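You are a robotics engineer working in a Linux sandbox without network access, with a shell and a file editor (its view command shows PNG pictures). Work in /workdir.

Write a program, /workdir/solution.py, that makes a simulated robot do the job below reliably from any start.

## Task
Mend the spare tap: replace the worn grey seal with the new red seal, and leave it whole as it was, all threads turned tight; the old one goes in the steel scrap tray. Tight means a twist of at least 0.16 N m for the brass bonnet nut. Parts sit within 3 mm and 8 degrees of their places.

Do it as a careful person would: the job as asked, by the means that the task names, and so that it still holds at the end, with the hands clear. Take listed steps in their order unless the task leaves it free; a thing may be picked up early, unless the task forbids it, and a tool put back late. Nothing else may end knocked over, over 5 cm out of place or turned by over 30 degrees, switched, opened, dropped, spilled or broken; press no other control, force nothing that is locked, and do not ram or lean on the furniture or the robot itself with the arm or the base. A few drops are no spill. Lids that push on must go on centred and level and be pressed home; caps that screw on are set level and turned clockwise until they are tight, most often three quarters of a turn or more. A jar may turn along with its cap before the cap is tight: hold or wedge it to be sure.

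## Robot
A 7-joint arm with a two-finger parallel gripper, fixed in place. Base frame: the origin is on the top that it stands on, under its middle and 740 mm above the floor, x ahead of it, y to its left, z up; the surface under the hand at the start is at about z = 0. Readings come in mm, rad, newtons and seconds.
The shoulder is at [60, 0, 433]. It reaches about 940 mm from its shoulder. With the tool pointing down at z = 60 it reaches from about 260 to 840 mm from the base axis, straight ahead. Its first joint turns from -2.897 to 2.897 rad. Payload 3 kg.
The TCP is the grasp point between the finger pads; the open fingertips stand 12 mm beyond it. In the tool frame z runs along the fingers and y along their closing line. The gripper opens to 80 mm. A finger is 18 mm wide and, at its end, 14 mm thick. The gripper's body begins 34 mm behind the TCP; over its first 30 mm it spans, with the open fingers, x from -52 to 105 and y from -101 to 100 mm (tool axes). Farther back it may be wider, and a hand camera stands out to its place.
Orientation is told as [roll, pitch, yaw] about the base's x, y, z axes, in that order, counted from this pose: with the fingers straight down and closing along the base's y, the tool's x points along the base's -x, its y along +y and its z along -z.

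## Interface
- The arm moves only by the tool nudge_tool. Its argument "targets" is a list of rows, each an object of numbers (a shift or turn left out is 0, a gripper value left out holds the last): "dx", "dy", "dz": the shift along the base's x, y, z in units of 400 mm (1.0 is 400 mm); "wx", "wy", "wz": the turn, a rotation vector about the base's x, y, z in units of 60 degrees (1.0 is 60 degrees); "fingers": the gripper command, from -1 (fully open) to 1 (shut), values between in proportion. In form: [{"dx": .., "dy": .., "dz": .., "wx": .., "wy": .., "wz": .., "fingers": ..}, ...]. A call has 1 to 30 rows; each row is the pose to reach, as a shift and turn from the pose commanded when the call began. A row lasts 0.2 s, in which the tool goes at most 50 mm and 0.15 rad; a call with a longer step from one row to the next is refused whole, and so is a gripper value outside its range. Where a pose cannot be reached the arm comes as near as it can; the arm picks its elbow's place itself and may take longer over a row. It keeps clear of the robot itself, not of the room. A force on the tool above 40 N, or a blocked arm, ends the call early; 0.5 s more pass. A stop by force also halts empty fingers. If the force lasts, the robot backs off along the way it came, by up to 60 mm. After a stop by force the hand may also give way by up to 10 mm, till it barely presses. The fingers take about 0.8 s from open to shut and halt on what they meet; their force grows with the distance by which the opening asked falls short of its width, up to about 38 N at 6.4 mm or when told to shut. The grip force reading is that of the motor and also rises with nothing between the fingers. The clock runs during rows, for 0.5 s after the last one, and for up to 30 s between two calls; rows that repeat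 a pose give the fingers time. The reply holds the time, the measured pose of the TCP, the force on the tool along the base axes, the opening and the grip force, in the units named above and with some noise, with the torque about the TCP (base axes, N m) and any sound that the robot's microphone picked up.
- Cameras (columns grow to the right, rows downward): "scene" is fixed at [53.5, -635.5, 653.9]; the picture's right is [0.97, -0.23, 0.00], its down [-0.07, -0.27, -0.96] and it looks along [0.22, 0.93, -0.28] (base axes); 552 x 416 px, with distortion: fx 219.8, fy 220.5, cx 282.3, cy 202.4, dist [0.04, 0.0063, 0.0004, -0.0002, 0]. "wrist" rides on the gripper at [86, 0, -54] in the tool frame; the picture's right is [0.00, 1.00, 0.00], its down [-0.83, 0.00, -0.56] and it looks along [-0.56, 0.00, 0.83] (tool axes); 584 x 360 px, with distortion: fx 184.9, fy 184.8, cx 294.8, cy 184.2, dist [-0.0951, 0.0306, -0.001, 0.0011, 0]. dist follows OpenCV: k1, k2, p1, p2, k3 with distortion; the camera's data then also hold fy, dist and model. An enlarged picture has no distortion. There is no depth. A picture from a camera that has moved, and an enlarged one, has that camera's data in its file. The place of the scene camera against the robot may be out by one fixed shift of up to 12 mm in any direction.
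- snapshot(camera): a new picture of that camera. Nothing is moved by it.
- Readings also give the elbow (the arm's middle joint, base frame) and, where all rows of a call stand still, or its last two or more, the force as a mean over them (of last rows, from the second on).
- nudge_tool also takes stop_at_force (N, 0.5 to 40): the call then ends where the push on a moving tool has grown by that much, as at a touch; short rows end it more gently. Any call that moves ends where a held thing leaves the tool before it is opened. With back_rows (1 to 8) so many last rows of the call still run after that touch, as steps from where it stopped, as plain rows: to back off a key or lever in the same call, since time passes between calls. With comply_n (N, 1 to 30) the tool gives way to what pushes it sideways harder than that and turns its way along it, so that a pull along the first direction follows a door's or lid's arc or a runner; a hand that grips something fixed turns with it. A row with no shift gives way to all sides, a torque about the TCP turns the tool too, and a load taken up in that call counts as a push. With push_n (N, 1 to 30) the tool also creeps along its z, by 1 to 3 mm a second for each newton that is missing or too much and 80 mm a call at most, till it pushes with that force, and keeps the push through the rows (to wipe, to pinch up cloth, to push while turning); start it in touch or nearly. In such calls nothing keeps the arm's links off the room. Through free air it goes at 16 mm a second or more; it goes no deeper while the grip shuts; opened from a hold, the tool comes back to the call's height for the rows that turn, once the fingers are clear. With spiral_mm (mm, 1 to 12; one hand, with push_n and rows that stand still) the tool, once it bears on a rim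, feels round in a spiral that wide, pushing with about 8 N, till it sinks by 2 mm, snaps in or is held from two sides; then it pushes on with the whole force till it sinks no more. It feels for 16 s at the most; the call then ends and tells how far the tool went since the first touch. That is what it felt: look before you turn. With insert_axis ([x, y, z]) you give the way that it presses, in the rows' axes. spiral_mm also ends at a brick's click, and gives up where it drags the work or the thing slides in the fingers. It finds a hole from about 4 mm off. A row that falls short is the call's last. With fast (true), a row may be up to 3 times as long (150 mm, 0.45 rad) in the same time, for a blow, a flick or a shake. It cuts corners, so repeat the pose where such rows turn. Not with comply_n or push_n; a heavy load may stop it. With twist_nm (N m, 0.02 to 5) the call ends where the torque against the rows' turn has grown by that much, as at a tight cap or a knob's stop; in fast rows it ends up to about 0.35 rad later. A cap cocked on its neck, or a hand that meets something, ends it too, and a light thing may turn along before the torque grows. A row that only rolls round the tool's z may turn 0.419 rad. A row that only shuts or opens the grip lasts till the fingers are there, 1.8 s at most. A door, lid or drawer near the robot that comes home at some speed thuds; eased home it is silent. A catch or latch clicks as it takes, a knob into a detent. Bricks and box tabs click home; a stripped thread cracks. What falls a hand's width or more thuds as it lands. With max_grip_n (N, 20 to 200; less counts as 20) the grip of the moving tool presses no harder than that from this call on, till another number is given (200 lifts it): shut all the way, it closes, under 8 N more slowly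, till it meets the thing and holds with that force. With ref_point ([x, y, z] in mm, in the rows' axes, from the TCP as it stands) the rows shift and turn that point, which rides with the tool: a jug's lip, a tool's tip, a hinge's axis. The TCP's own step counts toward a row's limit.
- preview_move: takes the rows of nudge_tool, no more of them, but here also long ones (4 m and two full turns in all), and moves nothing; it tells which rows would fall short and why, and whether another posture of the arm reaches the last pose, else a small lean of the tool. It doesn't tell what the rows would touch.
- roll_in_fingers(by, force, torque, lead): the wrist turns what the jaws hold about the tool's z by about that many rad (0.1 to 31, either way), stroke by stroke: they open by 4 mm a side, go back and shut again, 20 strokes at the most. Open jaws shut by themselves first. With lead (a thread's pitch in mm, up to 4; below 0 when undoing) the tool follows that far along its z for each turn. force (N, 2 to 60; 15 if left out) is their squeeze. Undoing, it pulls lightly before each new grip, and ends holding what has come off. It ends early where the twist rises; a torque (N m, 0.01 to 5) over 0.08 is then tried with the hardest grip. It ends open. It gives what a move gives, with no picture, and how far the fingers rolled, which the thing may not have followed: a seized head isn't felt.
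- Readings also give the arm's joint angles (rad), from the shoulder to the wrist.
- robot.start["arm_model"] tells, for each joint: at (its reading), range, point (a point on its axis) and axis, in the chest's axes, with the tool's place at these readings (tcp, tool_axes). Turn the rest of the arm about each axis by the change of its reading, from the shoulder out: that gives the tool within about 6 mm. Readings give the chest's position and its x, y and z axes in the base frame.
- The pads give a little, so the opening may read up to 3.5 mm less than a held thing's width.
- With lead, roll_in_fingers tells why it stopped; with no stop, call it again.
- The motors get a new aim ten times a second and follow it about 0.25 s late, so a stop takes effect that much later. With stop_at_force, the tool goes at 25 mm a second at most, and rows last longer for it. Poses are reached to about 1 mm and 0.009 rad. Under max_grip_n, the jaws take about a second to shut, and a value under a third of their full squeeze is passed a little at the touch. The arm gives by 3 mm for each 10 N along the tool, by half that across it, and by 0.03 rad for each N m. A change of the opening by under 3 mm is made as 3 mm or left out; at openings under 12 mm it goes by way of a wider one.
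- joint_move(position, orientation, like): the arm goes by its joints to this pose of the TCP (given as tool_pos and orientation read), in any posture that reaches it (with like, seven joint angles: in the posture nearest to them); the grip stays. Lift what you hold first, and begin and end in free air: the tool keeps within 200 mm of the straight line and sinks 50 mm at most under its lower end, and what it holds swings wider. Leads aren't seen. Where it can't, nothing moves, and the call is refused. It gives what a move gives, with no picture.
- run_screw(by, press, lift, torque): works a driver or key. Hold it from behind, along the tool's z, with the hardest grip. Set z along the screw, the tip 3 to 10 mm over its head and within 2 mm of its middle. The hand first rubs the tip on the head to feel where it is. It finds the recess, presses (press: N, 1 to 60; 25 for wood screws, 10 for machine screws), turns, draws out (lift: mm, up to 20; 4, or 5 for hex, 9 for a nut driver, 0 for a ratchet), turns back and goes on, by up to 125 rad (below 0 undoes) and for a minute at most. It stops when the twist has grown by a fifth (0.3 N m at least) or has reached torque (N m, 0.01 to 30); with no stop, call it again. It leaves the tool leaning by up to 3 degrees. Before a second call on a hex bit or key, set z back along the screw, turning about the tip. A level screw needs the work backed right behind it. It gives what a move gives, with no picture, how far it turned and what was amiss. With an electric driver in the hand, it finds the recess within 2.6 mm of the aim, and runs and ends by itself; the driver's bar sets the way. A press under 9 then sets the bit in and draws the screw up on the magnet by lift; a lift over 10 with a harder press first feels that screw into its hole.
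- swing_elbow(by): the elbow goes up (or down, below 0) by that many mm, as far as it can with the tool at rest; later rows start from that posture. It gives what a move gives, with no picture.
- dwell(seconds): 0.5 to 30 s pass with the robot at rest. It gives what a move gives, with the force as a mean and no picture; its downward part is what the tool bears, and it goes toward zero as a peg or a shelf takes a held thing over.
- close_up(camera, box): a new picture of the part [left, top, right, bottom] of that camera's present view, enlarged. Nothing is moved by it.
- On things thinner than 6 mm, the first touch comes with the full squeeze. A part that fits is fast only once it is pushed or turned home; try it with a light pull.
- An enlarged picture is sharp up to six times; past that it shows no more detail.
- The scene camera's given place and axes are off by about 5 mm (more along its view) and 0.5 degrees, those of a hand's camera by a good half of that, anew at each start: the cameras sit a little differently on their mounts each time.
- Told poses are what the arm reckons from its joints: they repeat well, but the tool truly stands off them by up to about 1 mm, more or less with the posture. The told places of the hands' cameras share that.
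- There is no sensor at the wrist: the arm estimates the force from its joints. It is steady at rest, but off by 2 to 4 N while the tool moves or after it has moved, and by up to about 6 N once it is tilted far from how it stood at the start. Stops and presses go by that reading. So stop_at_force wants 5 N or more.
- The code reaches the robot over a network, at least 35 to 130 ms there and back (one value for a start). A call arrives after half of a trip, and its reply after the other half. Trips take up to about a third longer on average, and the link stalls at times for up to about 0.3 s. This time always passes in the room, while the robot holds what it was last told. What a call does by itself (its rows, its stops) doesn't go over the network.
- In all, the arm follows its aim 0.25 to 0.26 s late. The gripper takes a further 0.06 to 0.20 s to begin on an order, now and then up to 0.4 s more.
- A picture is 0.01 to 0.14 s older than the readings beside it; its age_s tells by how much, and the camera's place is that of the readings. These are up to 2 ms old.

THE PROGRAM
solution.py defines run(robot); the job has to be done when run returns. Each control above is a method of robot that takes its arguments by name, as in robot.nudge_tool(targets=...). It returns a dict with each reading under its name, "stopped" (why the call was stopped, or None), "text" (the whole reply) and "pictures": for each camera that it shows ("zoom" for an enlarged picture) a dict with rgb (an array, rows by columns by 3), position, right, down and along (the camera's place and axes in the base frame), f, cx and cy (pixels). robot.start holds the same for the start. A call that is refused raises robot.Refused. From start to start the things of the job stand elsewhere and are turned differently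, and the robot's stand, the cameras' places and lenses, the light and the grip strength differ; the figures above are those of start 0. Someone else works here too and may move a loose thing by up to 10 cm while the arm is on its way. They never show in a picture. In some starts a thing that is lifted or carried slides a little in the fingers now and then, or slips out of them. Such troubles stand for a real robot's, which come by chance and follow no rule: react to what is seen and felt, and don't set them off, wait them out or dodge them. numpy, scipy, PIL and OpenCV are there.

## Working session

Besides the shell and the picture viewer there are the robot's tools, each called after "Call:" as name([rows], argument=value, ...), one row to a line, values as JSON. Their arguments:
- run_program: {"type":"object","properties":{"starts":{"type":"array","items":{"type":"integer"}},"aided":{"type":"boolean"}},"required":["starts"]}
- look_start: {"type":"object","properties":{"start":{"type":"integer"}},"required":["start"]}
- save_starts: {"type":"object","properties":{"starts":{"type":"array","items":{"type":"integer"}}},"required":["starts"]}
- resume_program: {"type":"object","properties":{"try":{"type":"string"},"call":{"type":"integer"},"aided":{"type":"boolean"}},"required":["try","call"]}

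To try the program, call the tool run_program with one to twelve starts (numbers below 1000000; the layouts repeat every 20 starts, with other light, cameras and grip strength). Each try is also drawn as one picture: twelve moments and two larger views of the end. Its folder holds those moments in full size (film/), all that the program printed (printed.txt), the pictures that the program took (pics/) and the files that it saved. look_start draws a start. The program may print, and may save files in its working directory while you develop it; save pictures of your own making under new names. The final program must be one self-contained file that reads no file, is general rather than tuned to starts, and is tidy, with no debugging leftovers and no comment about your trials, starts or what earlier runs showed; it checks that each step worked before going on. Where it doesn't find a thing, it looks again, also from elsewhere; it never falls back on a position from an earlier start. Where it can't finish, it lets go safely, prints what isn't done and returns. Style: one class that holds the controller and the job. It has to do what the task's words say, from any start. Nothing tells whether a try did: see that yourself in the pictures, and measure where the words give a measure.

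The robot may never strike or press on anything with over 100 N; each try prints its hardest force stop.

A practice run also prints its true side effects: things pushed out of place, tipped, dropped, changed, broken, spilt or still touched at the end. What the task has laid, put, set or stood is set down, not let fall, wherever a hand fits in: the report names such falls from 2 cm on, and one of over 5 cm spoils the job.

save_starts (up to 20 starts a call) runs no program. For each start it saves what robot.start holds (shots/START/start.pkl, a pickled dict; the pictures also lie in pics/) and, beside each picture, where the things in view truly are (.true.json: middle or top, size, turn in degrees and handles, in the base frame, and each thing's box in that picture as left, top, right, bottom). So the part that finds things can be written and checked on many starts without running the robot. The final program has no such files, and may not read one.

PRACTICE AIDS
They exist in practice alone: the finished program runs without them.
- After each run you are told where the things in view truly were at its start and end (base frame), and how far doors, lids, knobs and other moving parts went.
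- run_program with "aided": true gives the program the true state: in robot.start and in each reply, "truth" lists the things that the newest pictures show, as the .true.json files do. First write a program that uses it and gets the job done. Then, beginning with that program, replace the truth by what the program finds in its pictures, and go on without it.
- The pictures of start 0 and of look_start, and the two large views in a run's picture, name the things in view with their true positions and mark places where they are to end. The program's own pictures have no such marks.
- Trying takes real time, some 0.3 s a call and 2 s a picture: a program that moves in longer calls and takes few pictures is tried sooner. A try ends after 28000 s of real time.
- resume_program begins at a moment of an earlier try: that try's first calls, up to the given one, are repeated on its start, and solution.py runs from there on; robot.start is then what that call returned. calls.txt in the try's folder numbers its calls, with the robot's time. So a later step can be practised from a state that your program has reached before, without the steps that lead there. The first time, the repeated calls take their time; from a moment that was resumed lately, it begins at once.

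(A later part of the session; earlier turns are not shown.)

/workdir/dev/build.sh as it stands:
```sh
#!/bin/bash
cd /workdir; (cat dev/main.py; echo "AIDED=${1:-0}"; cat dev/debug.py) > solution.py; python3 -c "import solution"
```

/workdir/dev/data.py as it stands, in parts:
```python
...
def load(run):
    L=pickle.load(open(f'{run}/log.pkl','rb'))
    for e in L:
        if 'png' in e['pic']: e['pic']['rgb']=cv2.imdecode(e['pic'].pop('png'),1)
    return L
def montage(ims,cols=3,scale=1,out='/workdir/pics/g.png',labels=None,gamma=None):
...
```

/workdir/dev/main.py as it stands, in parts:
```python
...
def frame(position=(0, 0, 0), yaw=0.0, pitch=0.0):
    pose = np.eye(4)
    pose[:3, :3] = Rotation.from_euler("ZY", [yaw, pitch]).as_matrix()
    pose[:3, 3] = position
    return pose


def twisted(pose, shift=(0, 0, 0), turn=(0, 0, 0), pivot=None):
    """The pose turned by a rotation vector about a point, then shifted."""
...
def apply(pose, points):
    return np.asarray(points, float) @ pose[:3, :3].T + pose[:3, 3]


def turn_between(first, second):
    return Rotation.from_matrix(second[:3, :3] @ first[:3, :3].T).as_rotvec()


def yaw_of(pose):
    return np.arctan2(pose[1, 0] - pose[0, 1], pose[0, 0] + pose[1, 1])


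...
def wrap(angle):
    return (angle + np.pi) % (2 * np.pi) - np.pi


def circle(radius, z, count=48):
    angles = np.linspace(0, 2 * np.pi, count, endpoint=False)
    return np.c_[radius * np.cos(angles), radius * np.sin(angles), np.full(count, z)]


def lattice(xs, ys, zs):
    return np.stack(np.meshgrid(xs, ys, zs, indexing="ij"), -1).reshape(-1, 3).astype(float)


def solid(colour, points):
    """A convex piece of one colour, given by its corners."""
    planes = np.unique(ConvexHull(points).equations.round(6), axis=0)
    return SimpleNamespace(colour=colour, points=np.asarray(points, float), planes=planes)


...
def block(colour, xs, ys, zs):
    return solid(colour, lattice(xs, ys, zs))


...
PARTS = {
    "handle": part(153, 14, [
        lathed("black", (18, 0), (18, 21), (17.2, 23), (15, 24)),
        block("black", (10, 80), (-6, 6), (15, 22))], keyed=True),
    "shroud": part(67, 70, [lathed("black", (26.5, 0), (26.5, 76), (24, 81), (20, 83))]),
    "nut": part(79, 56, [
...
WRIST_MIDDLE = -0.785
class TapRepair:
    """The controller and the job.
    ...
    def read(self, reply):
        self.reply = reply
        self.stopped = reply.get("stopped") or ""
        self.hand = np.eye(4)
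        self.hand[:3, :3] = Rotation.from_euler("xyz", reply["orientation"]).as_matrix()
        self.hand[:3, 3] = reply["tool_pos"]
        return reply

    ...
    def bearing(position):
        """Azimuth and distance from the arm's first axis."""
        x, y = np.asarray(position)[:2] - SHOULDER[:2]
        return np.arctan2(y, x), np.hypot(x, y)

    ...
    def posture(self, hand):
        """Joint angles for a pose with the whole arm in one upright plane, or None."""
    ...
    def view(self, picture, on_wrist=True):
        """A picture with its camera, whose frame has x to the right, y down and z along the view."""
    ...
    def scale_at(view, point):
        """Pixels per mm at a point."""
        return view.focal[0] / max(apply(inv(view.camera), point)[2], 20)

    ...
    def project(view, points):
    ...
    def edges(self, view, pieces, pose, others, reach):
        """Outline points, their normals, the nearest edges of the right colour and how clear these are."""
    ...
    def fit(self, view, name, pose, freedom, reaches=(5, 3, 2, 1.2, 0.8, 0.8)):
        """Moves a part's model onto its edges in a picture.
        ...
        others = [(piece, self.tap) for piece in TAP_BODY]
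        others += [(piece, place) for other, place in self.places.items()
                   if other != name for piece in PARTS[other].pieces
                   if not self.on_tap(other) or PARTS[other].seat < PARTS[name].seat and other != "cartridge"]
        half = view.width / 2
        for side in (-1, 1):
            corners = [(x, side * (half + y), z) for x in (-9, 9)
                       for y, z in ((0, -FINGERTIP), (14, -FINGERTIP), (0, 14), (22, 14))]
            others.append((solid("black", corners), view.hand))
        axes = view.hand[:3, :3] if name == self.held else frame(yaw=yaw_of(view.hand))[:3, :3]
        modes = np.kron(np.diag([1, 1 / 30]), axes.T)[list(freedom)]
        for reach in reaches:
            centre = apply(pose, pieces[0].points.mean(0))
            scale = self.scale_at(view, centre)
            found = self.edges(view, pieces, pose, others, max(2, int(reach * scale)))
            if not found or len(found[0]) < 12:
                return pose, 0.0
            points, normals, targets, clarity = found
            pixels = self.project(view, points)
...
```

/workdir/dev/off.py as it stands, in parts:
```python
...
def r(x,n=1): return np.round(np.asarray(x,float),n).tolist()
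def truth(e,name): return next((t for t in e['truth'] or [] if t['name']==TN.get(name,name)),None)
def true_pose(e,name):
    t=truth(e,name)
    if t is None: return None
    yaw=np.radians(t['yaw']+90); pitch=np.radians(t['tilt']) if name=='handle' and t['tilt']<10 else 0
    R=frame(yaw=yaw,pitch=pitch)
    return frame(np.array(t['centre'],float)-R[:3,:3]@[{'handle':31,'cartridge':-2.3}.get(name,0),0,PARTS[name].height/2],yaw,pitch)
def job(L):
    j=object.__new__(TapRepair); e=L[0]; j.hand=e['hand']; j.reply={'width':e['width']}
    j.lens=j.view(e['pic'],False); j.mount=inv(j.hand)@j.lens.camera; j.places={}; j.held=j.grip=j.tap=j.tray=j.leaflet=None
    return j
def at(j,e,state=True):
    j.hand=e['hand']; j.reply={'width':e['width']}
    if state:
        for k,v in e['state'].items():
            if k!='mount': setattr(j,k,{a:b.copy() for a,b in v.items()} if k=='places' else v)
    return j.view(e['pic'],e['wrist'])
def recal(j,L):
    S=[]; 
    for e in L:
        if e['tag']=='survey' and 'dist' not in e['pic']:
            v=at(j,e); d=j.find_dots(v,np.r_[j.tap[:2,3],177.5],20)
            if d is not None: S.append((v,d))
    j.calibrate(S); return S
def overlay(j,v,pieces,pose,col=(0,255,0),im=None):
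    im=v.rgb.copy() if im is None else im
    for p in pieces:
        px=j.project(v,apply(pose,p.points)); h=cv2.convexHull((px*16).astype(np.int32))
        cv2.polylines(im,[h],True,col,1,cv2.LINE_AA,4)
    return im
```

Call:
run_program(starts=[101,103,105], aided=true)

```text
start 101: the program ran to its end; ended at 728 s after 395 calls; force stops 3, the hardest at 44 N; side effects: none; picture: runs/020_start101/film.png
truly, at the start (base frame, mm): new red seal middle [598.0, 388.0, 5.0], turned 68.0 degrees; black tap handle middle [492.0, 244.0, 163.0], turned 155.0 degrees; black shroud middle [506.0, 272.0, 109.0], turned 155.0 degrees; scrap top [682.0, 463.0, 4.0], turned -135.0 degrees
truly, at the end (base frame, mm): new red seal middle [506.0, 273.0, 112.0], turned 71.0 degrees; blue tap cartridge middle [311.0, 459.0, 33.0], turned 138.0 degrees; black tap handle middle [370.0, 355.0, 12.0], turned 120.0 degrees; brass bonnet nut middle [470.0, 459.0, 31.0], turned -58.0 degrees; black shroud middle [336.0, 267.0, 41.0], turned 121.0 degrees; worn grey seal middle [684.0, 463.0, 9.0], turned 126.0 degrees; scrap top [683.0, 463.0, 4.0], turned -135.0 degrees; steel scrap tray middle [683.0, 463.0, 11.0], turned -135.0 degrees; leaflet middle [805.0, 255.0, 133.0], turned -119.0 degrees
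EVENT slide 232 take_off/pick nut [0.2, 0.7, -2.9] tilt 1 dyaw -150.0
EVENT slide 259 take_off/pick cartridge [1.9, 1.1, -2.3] tilt 0 dyaw 10.0
EVENT misfit scrap/pick/reach_for old seal None
EVENT plain 127.9/2/1 123.2/13/4 113.0/19/8 120.9/-1/1 -> 97.0 0
EVENT comply 129.6/-0/1 118.7/11/1 113.1/19/1 120.0/-1/2 -> 97.0 0
EVENT twist 129.2/2/1 119.6/10/3 113.2/0/2! 44 N 127.7/-2/0 -> 97.0 0
EVENT steps 127.4/1/1 127.4/6/1 127.1/10/3 125.3/12/4 124.4/12/4 122.1/13/4 118.7/9/1 117.7/10/1 115.6/10/0 114.2/10/0 112.9/12/2 122.2/-1/1 -> 97.0 0
EVENT plain 130.2/0/1 129.1/0/1! 40 N 144.1/-1/0 -> 112.0 0
EVENT comply 127.7/2/1 119.4/12/1 113.2/19/1 119.1/-2/2 -> 97.0 0
EVENT slide 520  new seal [-0.7, 0.5, -15.2] tilt 17 dyaw -53.7
EVENT twist 131.0/2/1 121.0/14/2 120.9/20/5 120.8/25/6 120.8/30/7 121.7/-1/1 -> 104.0 1
EVENT slide 554  new seal [-0.0, 0.8, -18.8] tilt 0 dyaw -54.1
EVENT steps 126.3/0/1 125.5/5/0 125.4/8/2 123.8/9/3 121.8/9/0 120.5/12/3 118.4/10/0 116.5/10/1 113.8/10/0 113.2/12/1 113.1/17/3 120.3/-2/1 -> 97.0 0
EVENT slide 591  new seal [-1.1, 0.3, -17.0] tilt 6 dyaw -55.1
EVENT plain 126.5/5/2 123.2/14/5 112.9/20/7 112.9/23/9! 40 N -> 96.0 0
EVENT comply 129.7/2/0 129.3/13/2 113.0/19/2 119.9/-1/0 -> 97.0 0
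EVENT slide 653  new seal [-0.9, 0.2, -17.7] tilt 0 dyaw -54.8
EVENT twist 126.2/1/1 121.1/14/4 121.0/20/4 121.1/24/6 121.0/31/9 123.1/-1/1 -> 104.0 1
EVENT steps 127.7/1/1 127.7/6/3 127.1/7/1 125.6/9/3 124.5/10/1 121.9/10/1 119.4/10/0 117.7/9/1 115.7/9/1 114.2/9/2 113.0/13/0 122.8/-2/0 -> 97.0 0
cpu 4

start 103: the program ran to its end; ended at 727 s after 380 calls; force stops 2, the hardest at 57 N; side effects: none; picture: runs/020_start103/film.png
truly, at the start (base frame, mm): new red seal middle [187.0, -259.0, 5.0], turned 55.0 degrees; black tap handle middle [176.0, -480.0, 163.0], turned -160.0 degrees; black shroud middle [165.0, -450.0, 109.0], turned -160.0 degrees; scrap top [43.0, -341.0, 4.0], turned -96.0 degrees; leaflet middle [475.0, -370.0, 133.0], turned -98.0 degrees
truly, at the end (base frame, mm): new red seal middle [165.0, -450.0, 104.0], turned 75.0 degrees; blue tap cartridge middle [60.0, -486.0, 33.0], turned -108.0 degrees; black tap handle middle [15.0, -538.0, 12.0], turned -142.0 degrees; brass bonnet nut middle [13.0, -673.0, 31.0], turned -87.0 degrees; black shroud middle [117.0, -614.0, 41.0], turned -74.0 degrees; steel scrap tray middle [43.0, -341.0, 11.0], turned -96.0 degrees; leaflet middle [475.0, -370.0, 133.0], turned -98.0 degrees
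EVENT 52  handle 'not where it was') hand [5.0, -506.0, 60.0] w 58.3 <- take_off/park/measure
EVENT found handle [15.0, -538.0, 12.0] yaw -142.0 tilt 0 was [5.0, -507.0, 0.0] -143
EVENT misfit take_off/pick/reach_for nut [-0.7, 1.4, 2.5]
EVENT slide 299 take_off/pick nut [0.3, 0.0, -3.7] tilt 0 dyaw 4.5
EVENT misfit take_off/pick/reach_for cartridge [-0.2, 1.9, 2.0]
EVENT 380  new seal 'the fingers missed the new seal') hand [186.0, -259.0, 13.0] w 21.5 <- pick/close_on
EVENT found new seal [187.0, -259.0, 5.0] yaw 55.0 tilt 0 was [186.0, -259.0, -0.0] 55
EVENT 398  new seal 'the fingers missed the new seal') hand [186.0, -259.0, 12.0] w 21.2 <- pick/close_on
EVENT found new seal [187.0, -259.0, 5.0] yaw 55.0 tilt 0 was [186.0, -259.0, -0.0] 55
EVENT plain 129.9/2/2 127.2/14/3 125.3/19/5 116.5/22/5 112.3/30/9 117.4/1/2 -> 96.0 0
EVENT comply 129.5/3/1 128.5/11/0 128.0/22/2 127.7/29/2 112.5/29/3 115.8/0/1 -> 97.0 0
EVENT twist 128.1/2/1 125.3/13/3 121.8/18/6 112.7/2/3! 57 N 127.8/-0/2 -> 97.0 0
EVENT steps 129.4/4/2 129.0/7/1 128.6/10/0 127.2/14/2 127.0/18/4 125.2/19/4 123.9/20/2 122.4/19/3 120.1/20/3 118.3/20/4 115.9/19/1 113.9/18/1 122.6/0/2 -> 98.0 1
EVENT plain 129.3/4/2 128.7/15/3 128.3/20/5 122.4/22/5 112.5/30/8 117.1/0/0 -> 96.0 0
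EVENT comply 128.7/3/2 127.5/14/0 120.9/18/1 112.5/26/3 117.4/0/2 -> 97.0 0
EVENT twist 129.6/2/2 125.4/12/2 119.5/19/1 112.5/7/0! 47 N 127.1/-0/1 -> 96.0 0
EVENT steps 128.9/3/2 128.8/8/1 128.5/10/2 127.3/13/3 127.0/18/4 125.0/17/2 123.4/19/2 121.1/19/2 119.8/19/2 117.5/18/1 115.7/19/2 113.8/18/0 121.6/-0/1 -> 98.0 0
CRASH ine 1023, in trial
    s.slide(s.upright([*c, 137], s.heading), step=2); s.fingers(26)
    ~~~~~~~^^^^^^^^^^^^^^^^^^^^^^^^^^^^^^^^^^^^^^^^^
  File "solution.py", line 181, in slide
    self.nudge(poses[first:first + 25], **options)
    ~~~~~~~~~~^^^^^^^^^^^^^^^^^^^^^^^^^^^^^^^^^^^^
  File "solution.py", line 172, in nudge
    self.moved(self.robot.nudge_tool(targets=rows, **options), poses[-1])
    ~~~~~~~~~~^^^^^^^^^^^^^^^^^^^^^^^^^^^^^^^^^^^^^^^^^^^^^^^^^^^^^^^^^^^
  File "solution.py", line 908, in moved
    super().moved(reply, goal)
    ~~~~~~~~~~~~~^^^^^^^^^^^^^
  File "solution.py", line 163, in moved
    raise LookupError(f"the {self.held} slipped")
LookupError: the new seal slipped


cpu 4

start 105: the program ran to its end; ended at 329 s after 171 calls; force stops 3, the hardest at 46 N; side effects: none; picture: runs/020_start105/film.png
truly, at the start (base frame, mm): new red seal middle [242.0, -183.0, 5.0], turned 176.0 degrees; black tap handle middle [428.0, -321.0, 163.0], turned -115.0 degrees; black shroud middle [400.0, -307.0, 109.0], turned -115.0 degrees; scrap top [309.0, -376.0, 4.0], turned -88.0 degrees; leaflet middle [407.0, 25.0, 133.0], turned -40.0 degrees
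truly, at the end (base frame, mm): new red seal middle [400.0, -308.0, 97.0], turned 148.0 degrees; blue tap cartridge middle [540.0, -487.0, 33.0], turned -115.0 degrees; black tap handle middle [438.0, -502.0, 12.0], turned -98.0 degrees; brass bonnet nut middle [166.0, -395.0, 31.0], turned -114.0 degrees; black shroud middle [296.0, -535.0, 41.0], turned -115.0 degrees; worn grey seal middle [309.0, -376.0, 9.0], turned -46.0 degrees; scrap top [309.0, -376.0, 4.0], turned -88.0 degrees; steel scrap tray middle [309.0, -376.0, 11.0], turned -88.0 degrees; leaflet middle [407.0, 25.0, 133.0], turned -40.0 degrees
EVENT misfit take_off/pick/reach_for nut [-1.9, 0.3, 1.8]
EVENT misfit take_off/pick/reach_for cartridge [-2.3, 0.4, 1.5]
CRASH Traceback (most recent call last):
  File "solution.py", line 982, in run
    try: j.run()
         ~~~~~^^
  File "solution.py", line 1031, in run
    s.lower(s.carrying_to(np.r_[c, 108], s.heading)); s.trial(how)
                                                      ~~~~~~~^^^^^
  File "solution.py", line 1019, in trial
    s.go(s.upright([*c, 150], s.heading), step=8); s.fingers(37); s.snapshot(); T, t = s.true_pose('new seal', True)
    ~~~~^^^^^^^^^^^^^^^^^^^^^^^^^^^^^^^^^^^^^^^^^
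  File "solution.py", line 190, in go
    raise RuntimeError("the hand was held up on its way")
RuntimeError: the hand was held up on its way


cpu 3
```

```bash
cd /workdir && cut -c1-200 runs/020_start105/trace.txt | grep -v "^ \|^[A-Za-z]" | tail -11 | sed 's/stopped in row/SIR/; s/the force on the tool//'; echo; grep -B7 -A3 "EVENT 380" runs/020_start103/trace.txt | cut -c1-220;  grep "close_on" runs/020_start103/trace.txt | tail -4 | cut -c1-200; grep -h -A1 "pick/look\|travel/swing\|/travel \[" runs/020_start101/trace.txt | head -8 | cut -c1-200
```

```text
314 release/fingers [399.3, -306.7, 118.7] F [-0.8, 0.2, 0.2] w 37.1 0.0 q [-0.01, 0.02, -0.32]
316 release/go/slide [399.8, -307.6, 152.5] F [-0.8, -0.5, -0.1] w 37.1 0.0 q [-0.02, 0.02, -0.32]
317 fingers [399.9, -307.6, 152.5] F [-0.8, -0.5, 0.2] w 16.0 0.0 q [-0.02, 0.02, -0.32]
319 lower/slide [399.6, -307.3, 131.5] F [0.2, -0.6, 1.3] w 16.0 0.1 q [-0.01, 0.02, -0.32]
321 lower/slide [399.3, -307.1, 128.8] F [-0.7, -0.9, 1.8] w 16.0 0.0 q [-0.01, 0.02, -0.32] SIR 8:  changed by as much as was asked; the commanded pose now lies on the
324 press [399.4, -307.2, 125.2] F [-4.3, 2.9, 13.9] w 16.2 0.7 q [-0.01, 0.02, -0.32]
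327 press [399.7, -307.2, 114.5] F [-5.6, 4.5, 15.8] w 16.2 0.9 q [-0.01, 0.02, -0.32]
328 press [400.1, -307.5, 113.2] F [-1.0, 0.2, 0.1] w 16.0 0.1 q [-0.01, 0.02, -0.32] stops so far: 1, the hardest at 46 N SIR 2:  passed its limit at 46 N (the reading
329  [399.8, -307.2, 113.4] F [-0.1, 0.3, 0.4] w 16.0 0.0 q [-0.01, 0.02, -0.32] stops so far: 2, the hardest at 46 N SIR 1:  passed its limit at 40 N (the readings are
329 go/slide [399.8, -307.3, 113.3] F [-1.1, 0.5, 0.8] w 16.0 0.1 q [-0.01, 0.02, -0.32] stops so far: 3, the hardest at 46 N SIR 1:  passed its limit at 40 N (the read


372 pick/reach_for/go/slide [186.4, -259.0, 44.3] F [0.7, -1.2, 1.7] w 36.0 0.1 q [0.01, 0.02, 0.69]
375 pick/reach_for/lower/slide [186.4, -259.7, 15.0] F [0.7, -0.2, 2.1] w 36.0 0.1 q [0.01, 0.02, 0.69]
377 pick/reach_for/lower/slide [186.4, -259.6, 11.5] F [1.6, -0.3, 2.1] w 36.0 0.2 q [0.01, 0.02, 0.69] stopped in row 8: the force on the tool changed by as much as was asked; the commanded pose now lies on the row's li
378 pick/reach_for/slide [186.1, -258.5, 13.0] F [1.5, -2.0, 0.5] w 36.0 0.0 q [0.02, 0.03, 0.7]
379 pick/close_on/fingers [186.2, -258.8, 12.9] F [1.3, -1.5, 0.7] w 29.0 0.1 q [0.02, 0.03, 0.7]
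380 pick/close_on/fingers [186.2, -258.8, 12.9] F [1.2, -1.4, 0.6] w 21.5 21.2 q [0.02, 0.03, 0.7] stopped in row 1: the held thing left the tool; the commanded pose is now the measured one
the fingers missed the new seal; looking for it
EVENT 380  new seal 'the fingers missed the new seal') hand [186.0, -259.0, 13.0] w 21.5 <- pick/close_on
381 recover/fingers [186.2, -258.8, 12.9] F [1.2, -1.4, 0.7] w 37.1 0.1 q [0.02, 0.03, 0.7]
382 recover/rise/go/slide [185.7, -258.7, 52.8] F [0.0, 0.5, -0.3] w 37.1 0.0 q [0.02, 0.03, 0.7]
384 recover/travel/go/slide [186.0, -258.4, 260.2] F [1.3, -0.3, -0.5] w 37.1 0.1 q [-0.04, -0.03, 0.74]
398 pick/close_on/fingers [186.1, -258.7, 12.5] F [1.6, -0.9, 0.3] w 21.2 21.6 q [0.03, 0.03, 0.68] stopped in row 1: the held thing left the tool; the commanded pose is now the measured one
EVENT 398  new seal 'the fingers missed the new seal') hand [186.0, -259.0, 12.0] w 21.2 <- pick/close_on
414 pick/close_on/fingers [186.0, -259.0, 12.5] F [0.3, -0.5, 1.8] w 28.4 0.0 q [0.03, 0.04, 0.67]
416 pick/close_on/fingers [186.0, -259.0, 12.6] F [0.5, -0.6, 1.8] w 26.4 3.6 q [0.03, 0.04, 0.67]
233 take_off/park/travel [504.7, 272.4, 235.7] F [1.2, 0.8, -2.6] w 44.4 36.9 q [0.56, -0.27, -3.03] out of reach, approached as far as the arm can: row 1
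234 take_off/park/travel/go/slide [504.7, 271.8, 243.8] F [0.4, 1.9, -2.5] w 44.4 36.9 q [0.57, -0.26, -3.04]
```

```bash
cd /workdir && cat > /tmp/c.py <<'E'
from off import *
import pickle
S=pickle.load(open('shots/1/start.pkl','rb')); A=S['arm_model']; print({k:(v if k!='joints' else v[:2]) for k,v in A.items()})
def fk(q):
    T=np.eye(4)
    for J,a in zip(A['joints'],q): T=T@twisted(np.eye(4),turn=np.array(J['axis'])*(a-J['at']),pivot=np.array(J['point'],float))
    return apply(T,A['tcp'])+[0,0,433], T[:3,:3]
for run in ['runs/019_start101','runs/019_start106','runs/020_start101']:
    L=load(run); j=job(L)
    for e in L:
        if e['tag']=='take_off/pick/look_in_hand' and e['name']=='nut':
            q0=np.array(e['q']); q1=np.array(j.posture(e['hand'])); print(r(q0,2),r(q1,2))
            for t in np.linspace(0,1,5):
                p,R=fk(q0+(q1-q0)*t); print('  ',r(p-fk(q0)[0]),r(np.degrees(Rotation.from_matrix(R@fk(q0)[1].T).as_rotvec())))
print([ (J['range']) for J in A['joints']])
E
./p /tmp/c.py; grep -h "turn_back" runs/019_start101/trace.txt | cut -c1-250 | tail -5; grep "roll" runs/019_start101/trace.txt | cut -c1-200
```

```text
{'at': [1.10078, -0.18396, 0.05847, 2.36928, 0.01326, 0.95627, 1.14895], 'range': [[-2.86234, 2.86234], [-1.72788, 1.72788], [-2.86234, 2.86234], [0.10472, 3.03687], [-2.86234, 2.86234], [-0.57596, 3.12414], [-3.64774, 2.07694]], 'point': [[60.0, 0.0, 0.0], [60.0, 0.0, 0.0], [33.8, -51.5, 310.7], [66.2, 22.8, 325.8], [212.6, 353.1, 171.7], [212.6, 353.1, 171.7], [248.5, 433.5, 64.7]], 'axis': [[0.0, 0.0, 1.0], [-0.8915, 0.4529, 0.0], [-0.0829, -0.1631, 0.9831], [-0.916, 0.401, -0.0107], [0.3332, 0.7459, -0.5768], [-0.913, 0.408, 0.0001], [-0.0002, -0.0001, -1.0]], 'slides': [False, False, False, False, False, False, False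], 'tcp': [248.4, 433.4, -35.3], 'tool_axes': [[-1.0, -0.0016, 0.0002], [-0.0016, 1.0, -0.0001], [-0.0002, -0.0001, -1.0]]}
[-0.39, 0.41, 0.92, 2.3, -0.55, 0.66, -2.85] [0.55, 0.25, 0.0, 2.33, 0.0, 0.57, -3.24]
176 take_off/pick/unscrew/turn_back/go/slide [505.0, 272.8, 138.9] F [-0.2, 0.3, -0.3] w 67.8 0.1 q [0.56, -0.68, -2.75]
212 take_off/pick/unscrew/turn_back/slide [505.3, 272.9, 141.4] F [0.1, 1.1, -0.3] w 67.8 0.1 q [0.64, -0.77, -2.69]
213 take_off/pick/unscrew/turn_back/go/slide [505.3, 272.9, 141.4] F [0.0, 1.1, -0.3] w 67.8 0.1 q [0.64, -0.77, -2.69]
236 take_off/pick/unscrew/turn_back/slide [505.1, 271.6, 153.3] F [-0.5, 0.8, -2.5] w 44.7 36.9 q [0.69, -0.79, -2.69]
237 take_off/pick/unscrew/turn_back/go/slide [505.4, 271.4, 152.5] F [0.7, 0.6, -2.7] w 44.7 36.9 q [0.69, -0.78, -2.7]
139 take_off/pick/unscrew/roll [505.1, 273.2, 137.0] F [1.3, 0.8, -0.2] w 67.8 0.0 q [0.39, -0.51, -2.86] fingers rolled: -6.283 strokes: 4
175 take_off/pick/unscrew/roll [505.0, 272.7, 138.9] F [-0.3, 1.2, 0.1] w 67.8 0.0 q [0.55, -0.7, -2.75] fingers rolled: -6.283 strokes: 3
212 take_off/pick/unscrew/roll [505.2, 272.9, 141.4] F [0.0, 1.0, -0.4] w 67.8 0.0 q [0.64, -0.77, -2.69] fingers rolled: -6.283 strokes: 3
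232 take_off/pick/unscrew/roll [504.6, 272.1, 146.6] F [0.6, 1.2, -3.1] w 44.9 28.6 q [0.8, -0.94, -3.46] fingers rolled: -4.014 strokes: 2 stopped: it has come off its thread and is still heldTraceback (most recent call last):
  File "/tmp/c.py", line 14, in <module>
    p,R=fk(q0+(q1-q0)*t); print('  ',r(p-fk(q0)[0]),r(np.degrees(Rotation.from_matrix(R@fk(q0)[1].T).as_rotvec())))
        ~~^^^^^^^^^^^^^^
  File "/tmp/c.py", line 6, in fk
    for J,a in zip(A['joints'],q): T=T@twisted(np.eye(4),turn=np.array(J['axis'])*(a-J['at']),pivot=np.array(J['point'],float))
                   ~^^^^^^^^^^
KeyError: 'joints'
```

```bash
cd /workdir && sed -i "s/for J,a in zip(A\['joints'\],q): .*/for k,a in enumerate(q): T=T@twisted(np.eye(4),turn=np.array(A['axis'][k])*(a-A['at'][k]),pivot=np.array(A['point'][k],float))/; s/^print(\[.*//; s/; print({k.*//" /tmp/c.py && ./p /tmp/c.py; ./p - <<'E'
from off import *
import pickle
for n in range(20):
    import json
    T={}
    for f in ('scene','wrist'):
        for t in json.load(open(f'shots/{n}/pics/000_{f}.true.json'))['things']: T[t['name']]=t
    t=T['black shroud']; az,d=TapRepair.bearing(t['centre']); sp=np.radians(t['yaw']+90)
    print(n, round(d), 'swing', round(wrap(az-sp-WRIST_MIDDLE),2), T['black tap handle']['tilt'], end=' | ')
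E
```

```text
[-0.39, 0.41, 0.92, 2.3, -0.55, 0.66, -2.85] [0.55, 0.25, 0.0, 2.33, 0.0, 0.57, -3.24]
   [0.0, 0.0, 0.0] [0.0, 0.0, 0.0]
   [-9.2, -2.2, -19.0] [-1.6, 2.3, 0.5]
   [-11.0, -4.4, -24.4] [-2.3, 2.8, 0.6]
   [-7.2, -4.0, -17.5] [-1.7, 2.0, 0.4]
   [-0.3, -0.1, -0.5] [0.2, 0.1, 0.0]
[-0.03, 0.46, 1.13, 2.37, -0.69, 0.68, -2.94] [1.14, 0.18, 0.0, 2.42, 0.0, 0.54, -3.42]
   [0.0, 0.0, 0.0] [0.0, 0.0, 0.0]
   [-11.9, -12.5, -31.6] [-4.6, 1.7, 1.1]
   [-11.4, -17.7, -39.9] [-6.2, 1.6, 1.1]
   [-5.4, -13.0, -27.9] [-4.5, 0.8, 0.6]
   [0.2, -0.3, -0.4] [-0.0, 0.2, 0.0]
[-0.42, 0.42, 0.94, 2.3, -0.56, 0.67, -2.83] [0.55, 0.24, 0.0, 2.32, 0.0, 0.58, -3.22]
   [0.0, 0.0, 0.0] [0.0, 0.0, 0.0]
   [-9.8, -2.3, -20.5] [-1.8, 2.5, 0.6]
   [-11.6, -4.6, -26.1] [-2.6, 3.0, 0.6]
   [-7.3, -4.1, -18.5] [-2.0, 2.0, 0.3]
   [0.2, 0.2, -0.1] [0.1, 0.0, -0.1]
0 494 swing 0.57 4 | 1 522 swing -2.94 4 | 2 358 swing 0.36 4 | 3 462 swing 0.67 4 | 4 511 swing 0.64 4 | 5 458 swing 0.49 4 | 6 494 swing -3.13 4 | 7 459 swing 0.49 4 | 8 560 swing 0.62 4 | 9 474 swing 0.7 4 | 10 404 swing 0.57 4 | 11 475 swing -2.43 4 | 12 465 swing 3.08 4 | 13 508 swing -2.44 4 | 14 511 swing 0.64 4 | 15 503 swing -2.82 4 | 16 475 swing -2.43 4 | 17 474 swing 0.7 4 | 18 500 swing 0.45 4 | 19 560 swing 0.62 4 | 
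```

```bash
cd /workdir && cat > dev/fiterr.py <<'E'
from off import *
import glob, collections
def cases(runs):
    for run in runs:
        L=load(run); j=job(L); recal(j,L); tap=j.tap.copy(); T=true_pose(L[3],'shroud')
        yield run,'cal',j,None,tap,T,None
        for e in L:
            for name,pose,match in e.get('fits',[]):
                t=truth(e,name)
                if t is None or (t['tilt']>1 and not(name=='handle' and t['tilt']<6)): continue
                v=at(j,e); j.tap=tap; T=true_pose(e,name)
                ctx=('hand' if j.held==name else 'rest')+('T' if T[2,3]>60 else '')
                if ctx=='restT' and abs(T[2,3]-PARTS[name].seat)>3: continue
                if norm(T[:3,3]-pose[:3,3])>12: continue
                if ctx=='rest': T[2,3]=4 if name=='old seal' else 0
                yield run,ctx,j,v,name,T,e
if __name__=='__main__':
    runs=sum([sorted(glob.glob(f'runs/{a}*')) for a in sys.argv[1:]],[])
    E=collections.defaultdict(list)
    for run,ctx,j,v,name,T,e in cases(runs):
        if ctx=='cal':
            E['cal',''].append([*(inv(T)@name)[:2,3],0,np.degrees(wrap(yaw_of(name)-yaw_of(T))),0,0]); continue
        g=twisted(T,[1,-1,0]); fr=((0,1,2,4) if ctx.startswith('hand') else (0,1,2))+((5,) if PARTS[name].keyed else ())
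        p,m=j.fit(v,name,g,fr); H=frame(yaw=yaw_of(v.hand))[:3,:3]; w=np.degrees(H.T@turn_between(T,p))
        E[name,ctx].append([*(H.T@(p[:3,3]-T[:3,3])),w[2],w[1],m])
    for k in sorted(E):
        a=np.array(E[k]); print(f'{k[0]:10}{k[1]:6} n{len(a):3} med',r(np.median(a,0),2),'sd',r(a.std(0),2),'minmatch',r(a[:,5].min(),2))
E
./p dev/fiterr.py 019 020
```

```text
cal              n  9 med [0.14, -0.12, 0.0, 0.02, 0.0, 0.0] sd [0.28, 0.47, 0.0, 0.22, 0.0, 0.0] minmatch 0.0
cartridge hand   n 10 med [1.58, -0.08, -2.41, -0.47, 0.17, 0.93] sd [1.15, 0.36, 0.7, 1.25, 2.35, 0.07] minmatch 0.77
cartridge handT  n 10 med [0.98, -0.12, -2.46, -0.83, 1.32, 0.93] sd [0.93, 0.29, 1.0, 1.35, 1.42, 0.04] minmatch 0.81
cartridge rest   n 10 med [-1.17, -0.24, 1.47, -0.66, 0.0, 0.92] sd [0.72, 0.27, 0.7, 1.72, 0.0, 0.03] minmatch 0.92
cartridge restT  n 10 med [-1.88, -0.18, 1.63, -0.63, 0.0, 0.95] sd [0.33, 0.35, 0.52, 2.81, 0.0, 0.04] minmatch 0.85
handle    hand   n 12 med [0.23, -0.05, -0.3, -0.03, 0.01, 1.0] sd [0.55, 0.53, 0.37, 0.37, 0.67, 0.02] minmatch 0.94
handle    handT  n 11 med [1.06, -0.12, -0.72, 0.24, -1.58, 0.9] sd [1.44, 0.37, 0.94, 0.76, 2.35, 0.17] minmatch 0.49
handle    rest   n 11 med [0.34, -0.03, -0.91, -0.16, 0.0, 1.0] sd [0.67, 0.27, 0.39, 0.41, 0.0, 0.0] minmatch 1.0
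handle    restT  n  2 med [0.61, -0.34, -0.7, 0.24, -0.0, 1.0] sd [0.4, 0.11, 0.11, 0.33, 0.0, 0.0] minmatch 1.0
new seal  hand   n  6 med [3.73, -0.08, -2.57, -0.01, -2.95, 1.0] sd [0.87, 0.39, 0.45, 0.02, 0.66, 0.0] minmatch 1.0
new seal  handT  n 23 med [0.28, -0.37, -0.65, 0.0, 0.07, 1.0] sd [1.95, 0.53, 1.23, 0.0, 1.96, 0.01] minmatch 0.97
new seal  rest   n 10 med [0.15, -0.53, 0.01, 0.0, 0.0, 1.0] sd [0.29, 0.58, 0.32, 0.0, 0.0, 0.0] minmatch 0.99
new seal  restT  n  3 med [-0.96, 0.31, 0.92, 0.0, 0.0, 0.93] sd [0.27, 0.19, 0.56, 0.0, 0.0, 0.02] minmatch 0.92
nut       hand   n 10 med [-0.5, -0.2, -0.18, -0.0, 1.62, 0.97] sd [0.51, 0.62, 0.59, 0.01, 0.7, 0.02] minmatch 0.95
nut       handT  n 12 med [-0.47, -0.27, 0.16, 0.0, 1.17, 0.93] sd [0.69, 0.43, 0.66, 0.0, 0.52, 0.05] minmatch 0.79
nut       rest   n 12 med [-0.48, -0.12, 0.76, 0.0, 0.0, 1.0] sd [0.62, 0.36, 0.43, 0.0, 0.0, 0.0] minmatch 1.0
nut       restT  n 12 med [-1.8, -0.27, 2.38, 0.0, 0.0, 0.83] sd [0.98, 0.38, 1.18, 0.0, 0.0, 0.03] minmatch 0.73
old seal  hand   n  6 med [-0.02, -0.39, -0.15, 0.0, 0.36, 0.98] sd [0.42, 0.54, 0.29, 0.0, 0.1, 0.09] minmatch 0.77
old seal  handT  n  7 med [-0.4, 0.17, -0.09, -0.0, 0.27, 0.8] sd [0.39, 0.42, 0.37, 0.0, 0.19, 0.07] minmatch 0.75
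old seal  rest   n  7 med [-0.98, 0.17, 0.74, 0.0, 0.0, 0.99] sd [0.46, 0.5, 0.48, 0.0, 0.0, 0.16] minmatch 0.53
old seal  restT  n  7 med [-1.14, -0.13, 0.18, 0.0, 0.0, 0.92] sd [1.83, 0.74, 1.2, 0.0, 0.0, 0.16] minmatch 0.47
shroud    hand   n 12 med [0.9, 0.13, -1.67, -0.0, -0.52, 0.97] sd [0.46, 0.33, 0.59, 0.0, 0.2, 0.04] minmatch 0.9
shroud    handT  n 12 med [0.44, -0.11, -0.99, -0.0, -0.27, 0.88] sd [0.6, 0.28, 1.33, 0.0, 0.64, 0.15] minmatch 0.62
shroud    rest   n 12 med [0.69, -0.21, -1.66, 0.0, 0.0, 1.0] sd [0.61, 0.26, 0.4, 0.0, 0.0, 0.03] minmatch 0.9
shroud    restT  n 12 med [-0.03, -0.36, -1.38, 0.0, 0.0, 1.0] sd [0.4, 0.39, 0.44, 0.0, 0.0, 0.0] minmatch 0.99
```

```bash
cd /workdir && cat > /tmp/d.py <<'E'
from fiterr import *
ims=[];seen=set()
for run,ctx,j,v,name,T,e in cases(['runs/019_start105','runs/019_start102']):
    if ctx=='cal' or name not in('cartridge','nut') or (name,ctx) in seen or (name=='nut' and ctx!='restT'): continue
    seen.add((name,ctx))
    px=j.project(v,apply(T,np.vstack([p.points for p in PARTS[name].pieces]))); c=px.mean(0)
    v2=SimpleNamespace(**vars(v)); v2.rgb=(255*(cv2.resize(v.rgb,None,fx=2,fy=2,interpolation=cv2.INTER_CUBIC)/255)**0.7).astype(np.uint8); v2.focal=v.focal*2; v2.middle=v.middle*2+0.5
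    x=int(np.clip(c[0]*2-170,0,828))
    ims+= [v2.rgb[:,x:x+340],overlay(j,v2,PARTS[name].pieces,T)[:,x:x+340]] if (name,ctx) in(('cartridge','restT'),('cartridge','hand'),('nut','restT')) else []
montage(ims,6,0.9)
E
./p /tmp/d.py
```

```text
(no output)
```

View /workdir/pics/g.png

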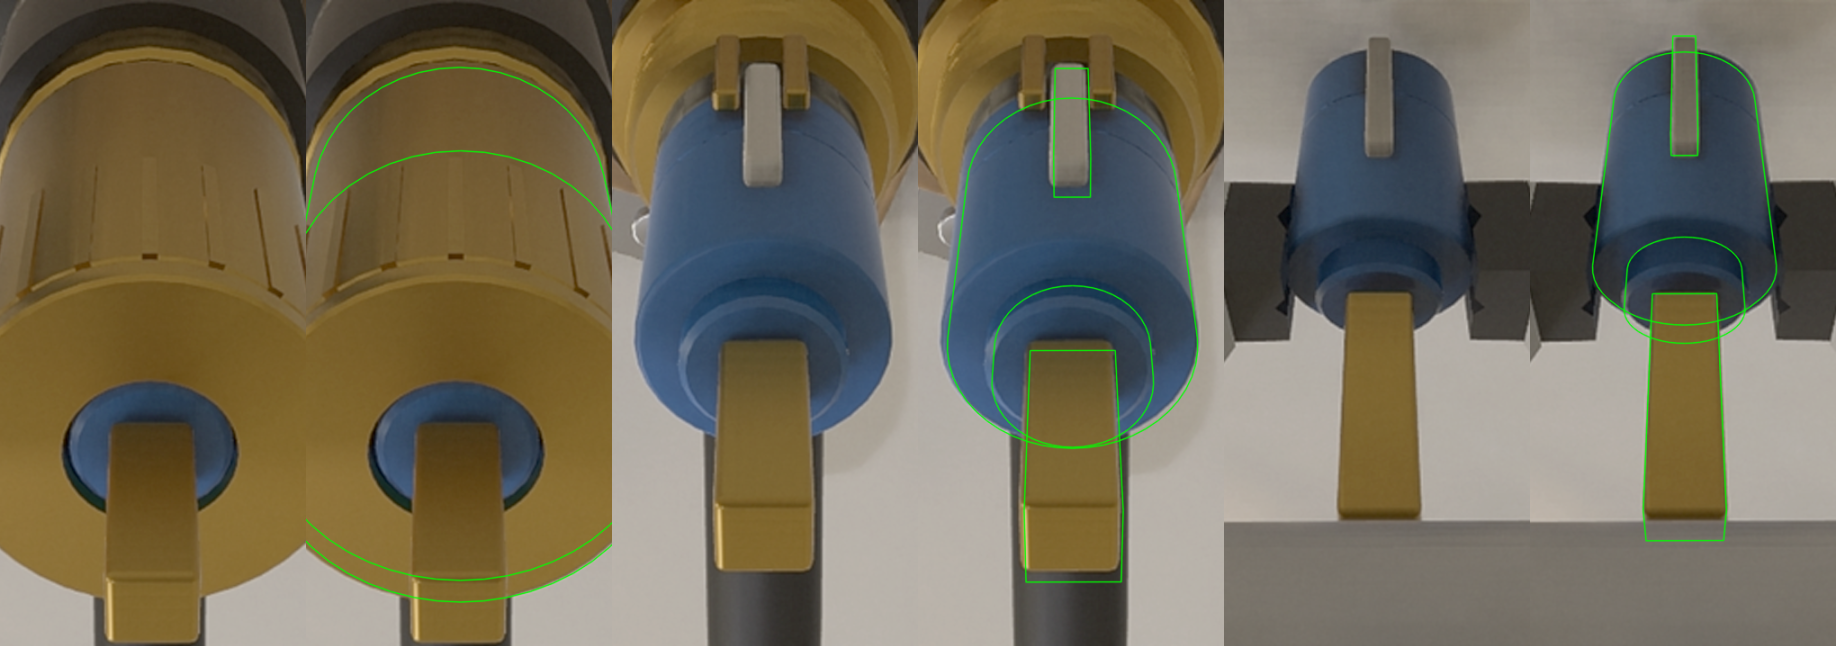

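```bash
cd /workdir && python3 - <<'E'
s=open('dev/main.py').read()
s=s.replace('''            others.append((solid("black", corners), view.hand))
''','''            others.append((solid("black", corners), view.hand))
        others.append((block("grey", (-22, 22), (-100, 100), (33.5, 60)), view.hand))
''')
open('dev/main.py','w').write(s)
E
cat > dev/dims2.py <<'E'
from fiterr import *
from scipy.sparse import lil_matrix
def L(c,*p): return np.vstack([circle(a,b) for a,b in p])
MODELS={
 'handle':(dict(r=18,h=24,c=2.5,len=80,w=6,z0=15,z1=22),lambda r,h,c,len,w,z0,z1:[L(0,(r,0),(r,h-c),(r-0.3*c,h-0.3*c),(r-c,h)),lattice((10,len),(-w,w),(z0,z1))]),
 'shroud':(dict(r=26.5,z1=76,r2=24,z2=81,r3=20,h=83),lambda r,z1,r2,z2,r3,h:[L(0,(r,0),(r,z1),(r2,z2),(r3,h))]),
 'nut':(dict(r=21.9,h=62.3,rk=22.5),lambda r,h,rk:[L(0,(r,0),(r,h-0.8),(r-0.7,h)),L(0,(rk,30),(rk,57))]),
 'cartridge':(dict(r=13.6,h=36,rn=8.5,hn=41,s=4.4,top=65.5,rx=18,rw=2,r0=1,r1=24),lambda r,h,rn,hn,s,top,rx,rw,r0,r1:[L(0,(r,0),(r,h-1),(r-1.1,h)),L(0,(rn,35),(rn,hn)),lattice((-s,s),(-s,s),(hn,top)),lattice((-rx,-13),(-rw,rw),(r0,r1))]),
 'old seal':(dict(r=13.8,h=9),lambda r,h:[L(0,(r-.4,0),(r,.4),(r,h-.4),(r-.4,h))]),
}
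runs=sum([sorted(glob.glob(f'runs/{a}*')) for a in sys.argv[1:]],[])
D=collections.defaultdict(list)
for run,ctx,j,v,name,T,e in cases(runs):
    if ctx=='cal' or name not in MODELS or (ctx=='restT' and name=='nut') or (name=='handle' and ctx=='handT'): continue
    got={}
    def spy(view,pieces,pose,others,reach): got['o']=others; return TapRepair.edges(j,view,pieces,pose,others,reach)
    j.edges=spy; p,m=j.fit(v,name,T,((0,1,2,4) if ctx.startswith('hand') else (0,1,2))+((5,) if PARTS[name].keyed else ())); del j.edges
    if m<0.8: continue
    P=PARTS[name].pieces; sc=j.scale_at(v,p[:3,3]); obs=[]
    for k,pc in enumerate(P):
        f=j.edges(v,[pc],p,[(q,p) for q in P if q is not pc]+got['o'],max(2,int(1.2*sc)))
        if f: g=f[3]>0.5; obs.append((k,f[1][g],(f[1][g]*f[2][g]).sum(1)))
    v.rgb=v.maps=None; D[name].append((v,T,ctx,sc,obs))
for name,(p0,mk) in MODELS.items():
    d=D[name]; n=len(p0); x0=np.r_[list(p0.values()),np.zeros(5*len(d))]
    def res(x,split=False):
        pcs=mk(*x[:n]); o=[(x[:n]-x0[:n])*0.3]
        for i,(v,T,ctx,sc,obs) in enumerate(d):
            u=x[n+5*i:n+5*i+5]; H=frame(yaw=yaw_of(v.hand))[:3,:3]; pose=twisted(T,H@u[:3],H@[0,u[3],u[4]])
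            rr=[u*[1/.6,1/.6,1/.4,1/.008,1/.02]]
            for k,nn,b in obs:
                w=(b-(nn@TapRepair.project(v,apply(pose,pcs[k])).T).max(1))/sc; rr.append(np.tanh(w/0.4)*0.4*1.5)
            o.append(np.concatenate(rr))
        return o if split else np.concatenate(o)
    o=res(x0,True); S=lil_matrix((sum(map(len,o)),len(x0))); S[:,:n]=1; a=n
    for i,b in enumerate(o[1:]): S[a:a+len(b),n+5*i:n+5*i+5]=1; a+=len(b)
    s=least_squares(res,x0,jac_sparsity=S,x_scale=np.r_[np.ones(n),np.tile([1,1,1,.03,.03],len(d))],max_nfev=25); u=s.x[n:].reshape(-1,5)
    print(name,len(d),dict(zip(p0,r(s.x[:n],2))),'rms',round(np.std(s.fun)/1.5,3),'pose mean',r(u.mean(0),2),'sd',r(u.std(0),2))
E
time ./p dev/dims2.py 019 020
```

```text
handle 25 {'r': 17.75, 'h': 23.66, 'c': 2.13, 'len': 80.25, 'w': 6.15, 'z0': 16.56, 'z1': 21.68} rms 0.118 pose mean [-0.2, -0.07, -0.08, -0.0, -0.0] sd [0.46, 0.4, 0.28, 0.0, 0.01]
shroud 42 {'r': 26.28, 'z1': 75.42, 'r2': 24.71, 'z2': 79.23, 'r3': 18.99, 'h': 82.13} rms 0.125 pose mean [-0.26, -0.12, -0.07, -0.0, -0.0] sd [0.45, 0.39, 0.32, 0.0, 0.0]
nut 33 {'r': 21.8, 'h': 62.77, 'rk': 22.5} rms 0.201 pose mean [-0.31, -0.23, -0.15, 0.01, 0.0] sd [0.45, 0.42, 0.47, 0.0, 0.0]
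cartridge 38 {'r': 13.83, 'h': 35.89, 'rn': 8.24, 'hn': 39.77, 's': 4.31, 'top': 65.25, 'rx': 17.41, 'rw': 2.26, 'r0': 0.96, 'r1': 22.69} rms 0.176 pose mean [-0.31, -0.07, -0.13, 0.0, -0.0] sd [0.49, 0.28, 0.2, 0.0, 0.01]
old seal 21 {'r': 13.97, 'h': 8.64} rms 0.097 pose mean [-0.08, -0.18, -0.04, -0.0, 0.0] sd [0.36, 0.45, 0.2, 0.0, 0.0]
real	0m15.011s
user	0m14.998s
sys	0m0.192s
```

```bash
cd /workdir && for r in 101 103; do grep -E "^[0-9]+ (press |\[| \[)|^EVENT (plain|comply|twist|steps)" runs/020_start$r/trace.txt | python3 -c "
import sys,re
o=[]
for l in sys.stdin:
    if l.startswith('EVENT'): print(l.split()[1],*o); o=[]; continue
    m=re.search(r'\[([^]]*)\] F \[([^]]*)\] w (\S+) (\S+)',l); z=float(m[1].split(',')[2])
    if z<121: o.append(f'{z}:{m[3]}/{m[4]}'+('!' if 'passed its' in l else ''))
"; done
```

```text
plain 113.0:15.6/0.0 120.9:15.6/0.0
comply 118.7:16.3/0.4 113.1:16.3/0.6 120.0:16.1/0.1
twist 119.6:16.3/0.6 113.2:16.1/0.0!
steps 118.7:16.3/0.1 117.7:16.3/0.0 115.6:16.3/0.1 114.2:16.3/0.1 112.9:16.3/0.0
plain
comply 119.4:16.1/0.0 113.2:16.1/0.1 119.1:16.1/0.0
twist 120.9:16.3/0.7 120.8:16.3/1.3 120.8:16.3/0.7
steps 120.5:16.1/0.1 118.4:16.1/0.1 116.5:16.1/0.0 113.8:16.1/0.2 113.2:16.1/0.3 113.1:16.1/0.3 120.3:16.1/0.1
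plain 112.9:16.1/0.3 112.9:16.1/0.0!
comply 113.0:16.1/0.1 119.9:16.1/0.2
twist
steps 119.4:16.3/0.1 117.7:16.3/0.0 115.7:16.3/0.1 114.2:16.3/0.1 113.0:16.3/0.1
plain 116.5:16.5/0.1 112.3:16.5/0.0 117.4:16.5/0.0
comply 112.5:15.7/0.0 115.8:15.7/0.1
twist 112.7:15.7/0.0!
steps 120.1:16.5/0.3 118.3:16.5/0.2 115.9:16.5/0.0 113.9:16.5/0.4
plain 112.5:16.5/0.9 117.1:16.2/0.0
comply 120.9:16.5/0.1 112.5:16.5/0.0 117.4:16.5/0.0
twist 119.5:16.2/0.3 112.5:16.2/0.1!
steps 119.8:16.2/0.0 117.5:16.2/0.5 115.7:16.2/0.3 113.8:16.2/0.3
```

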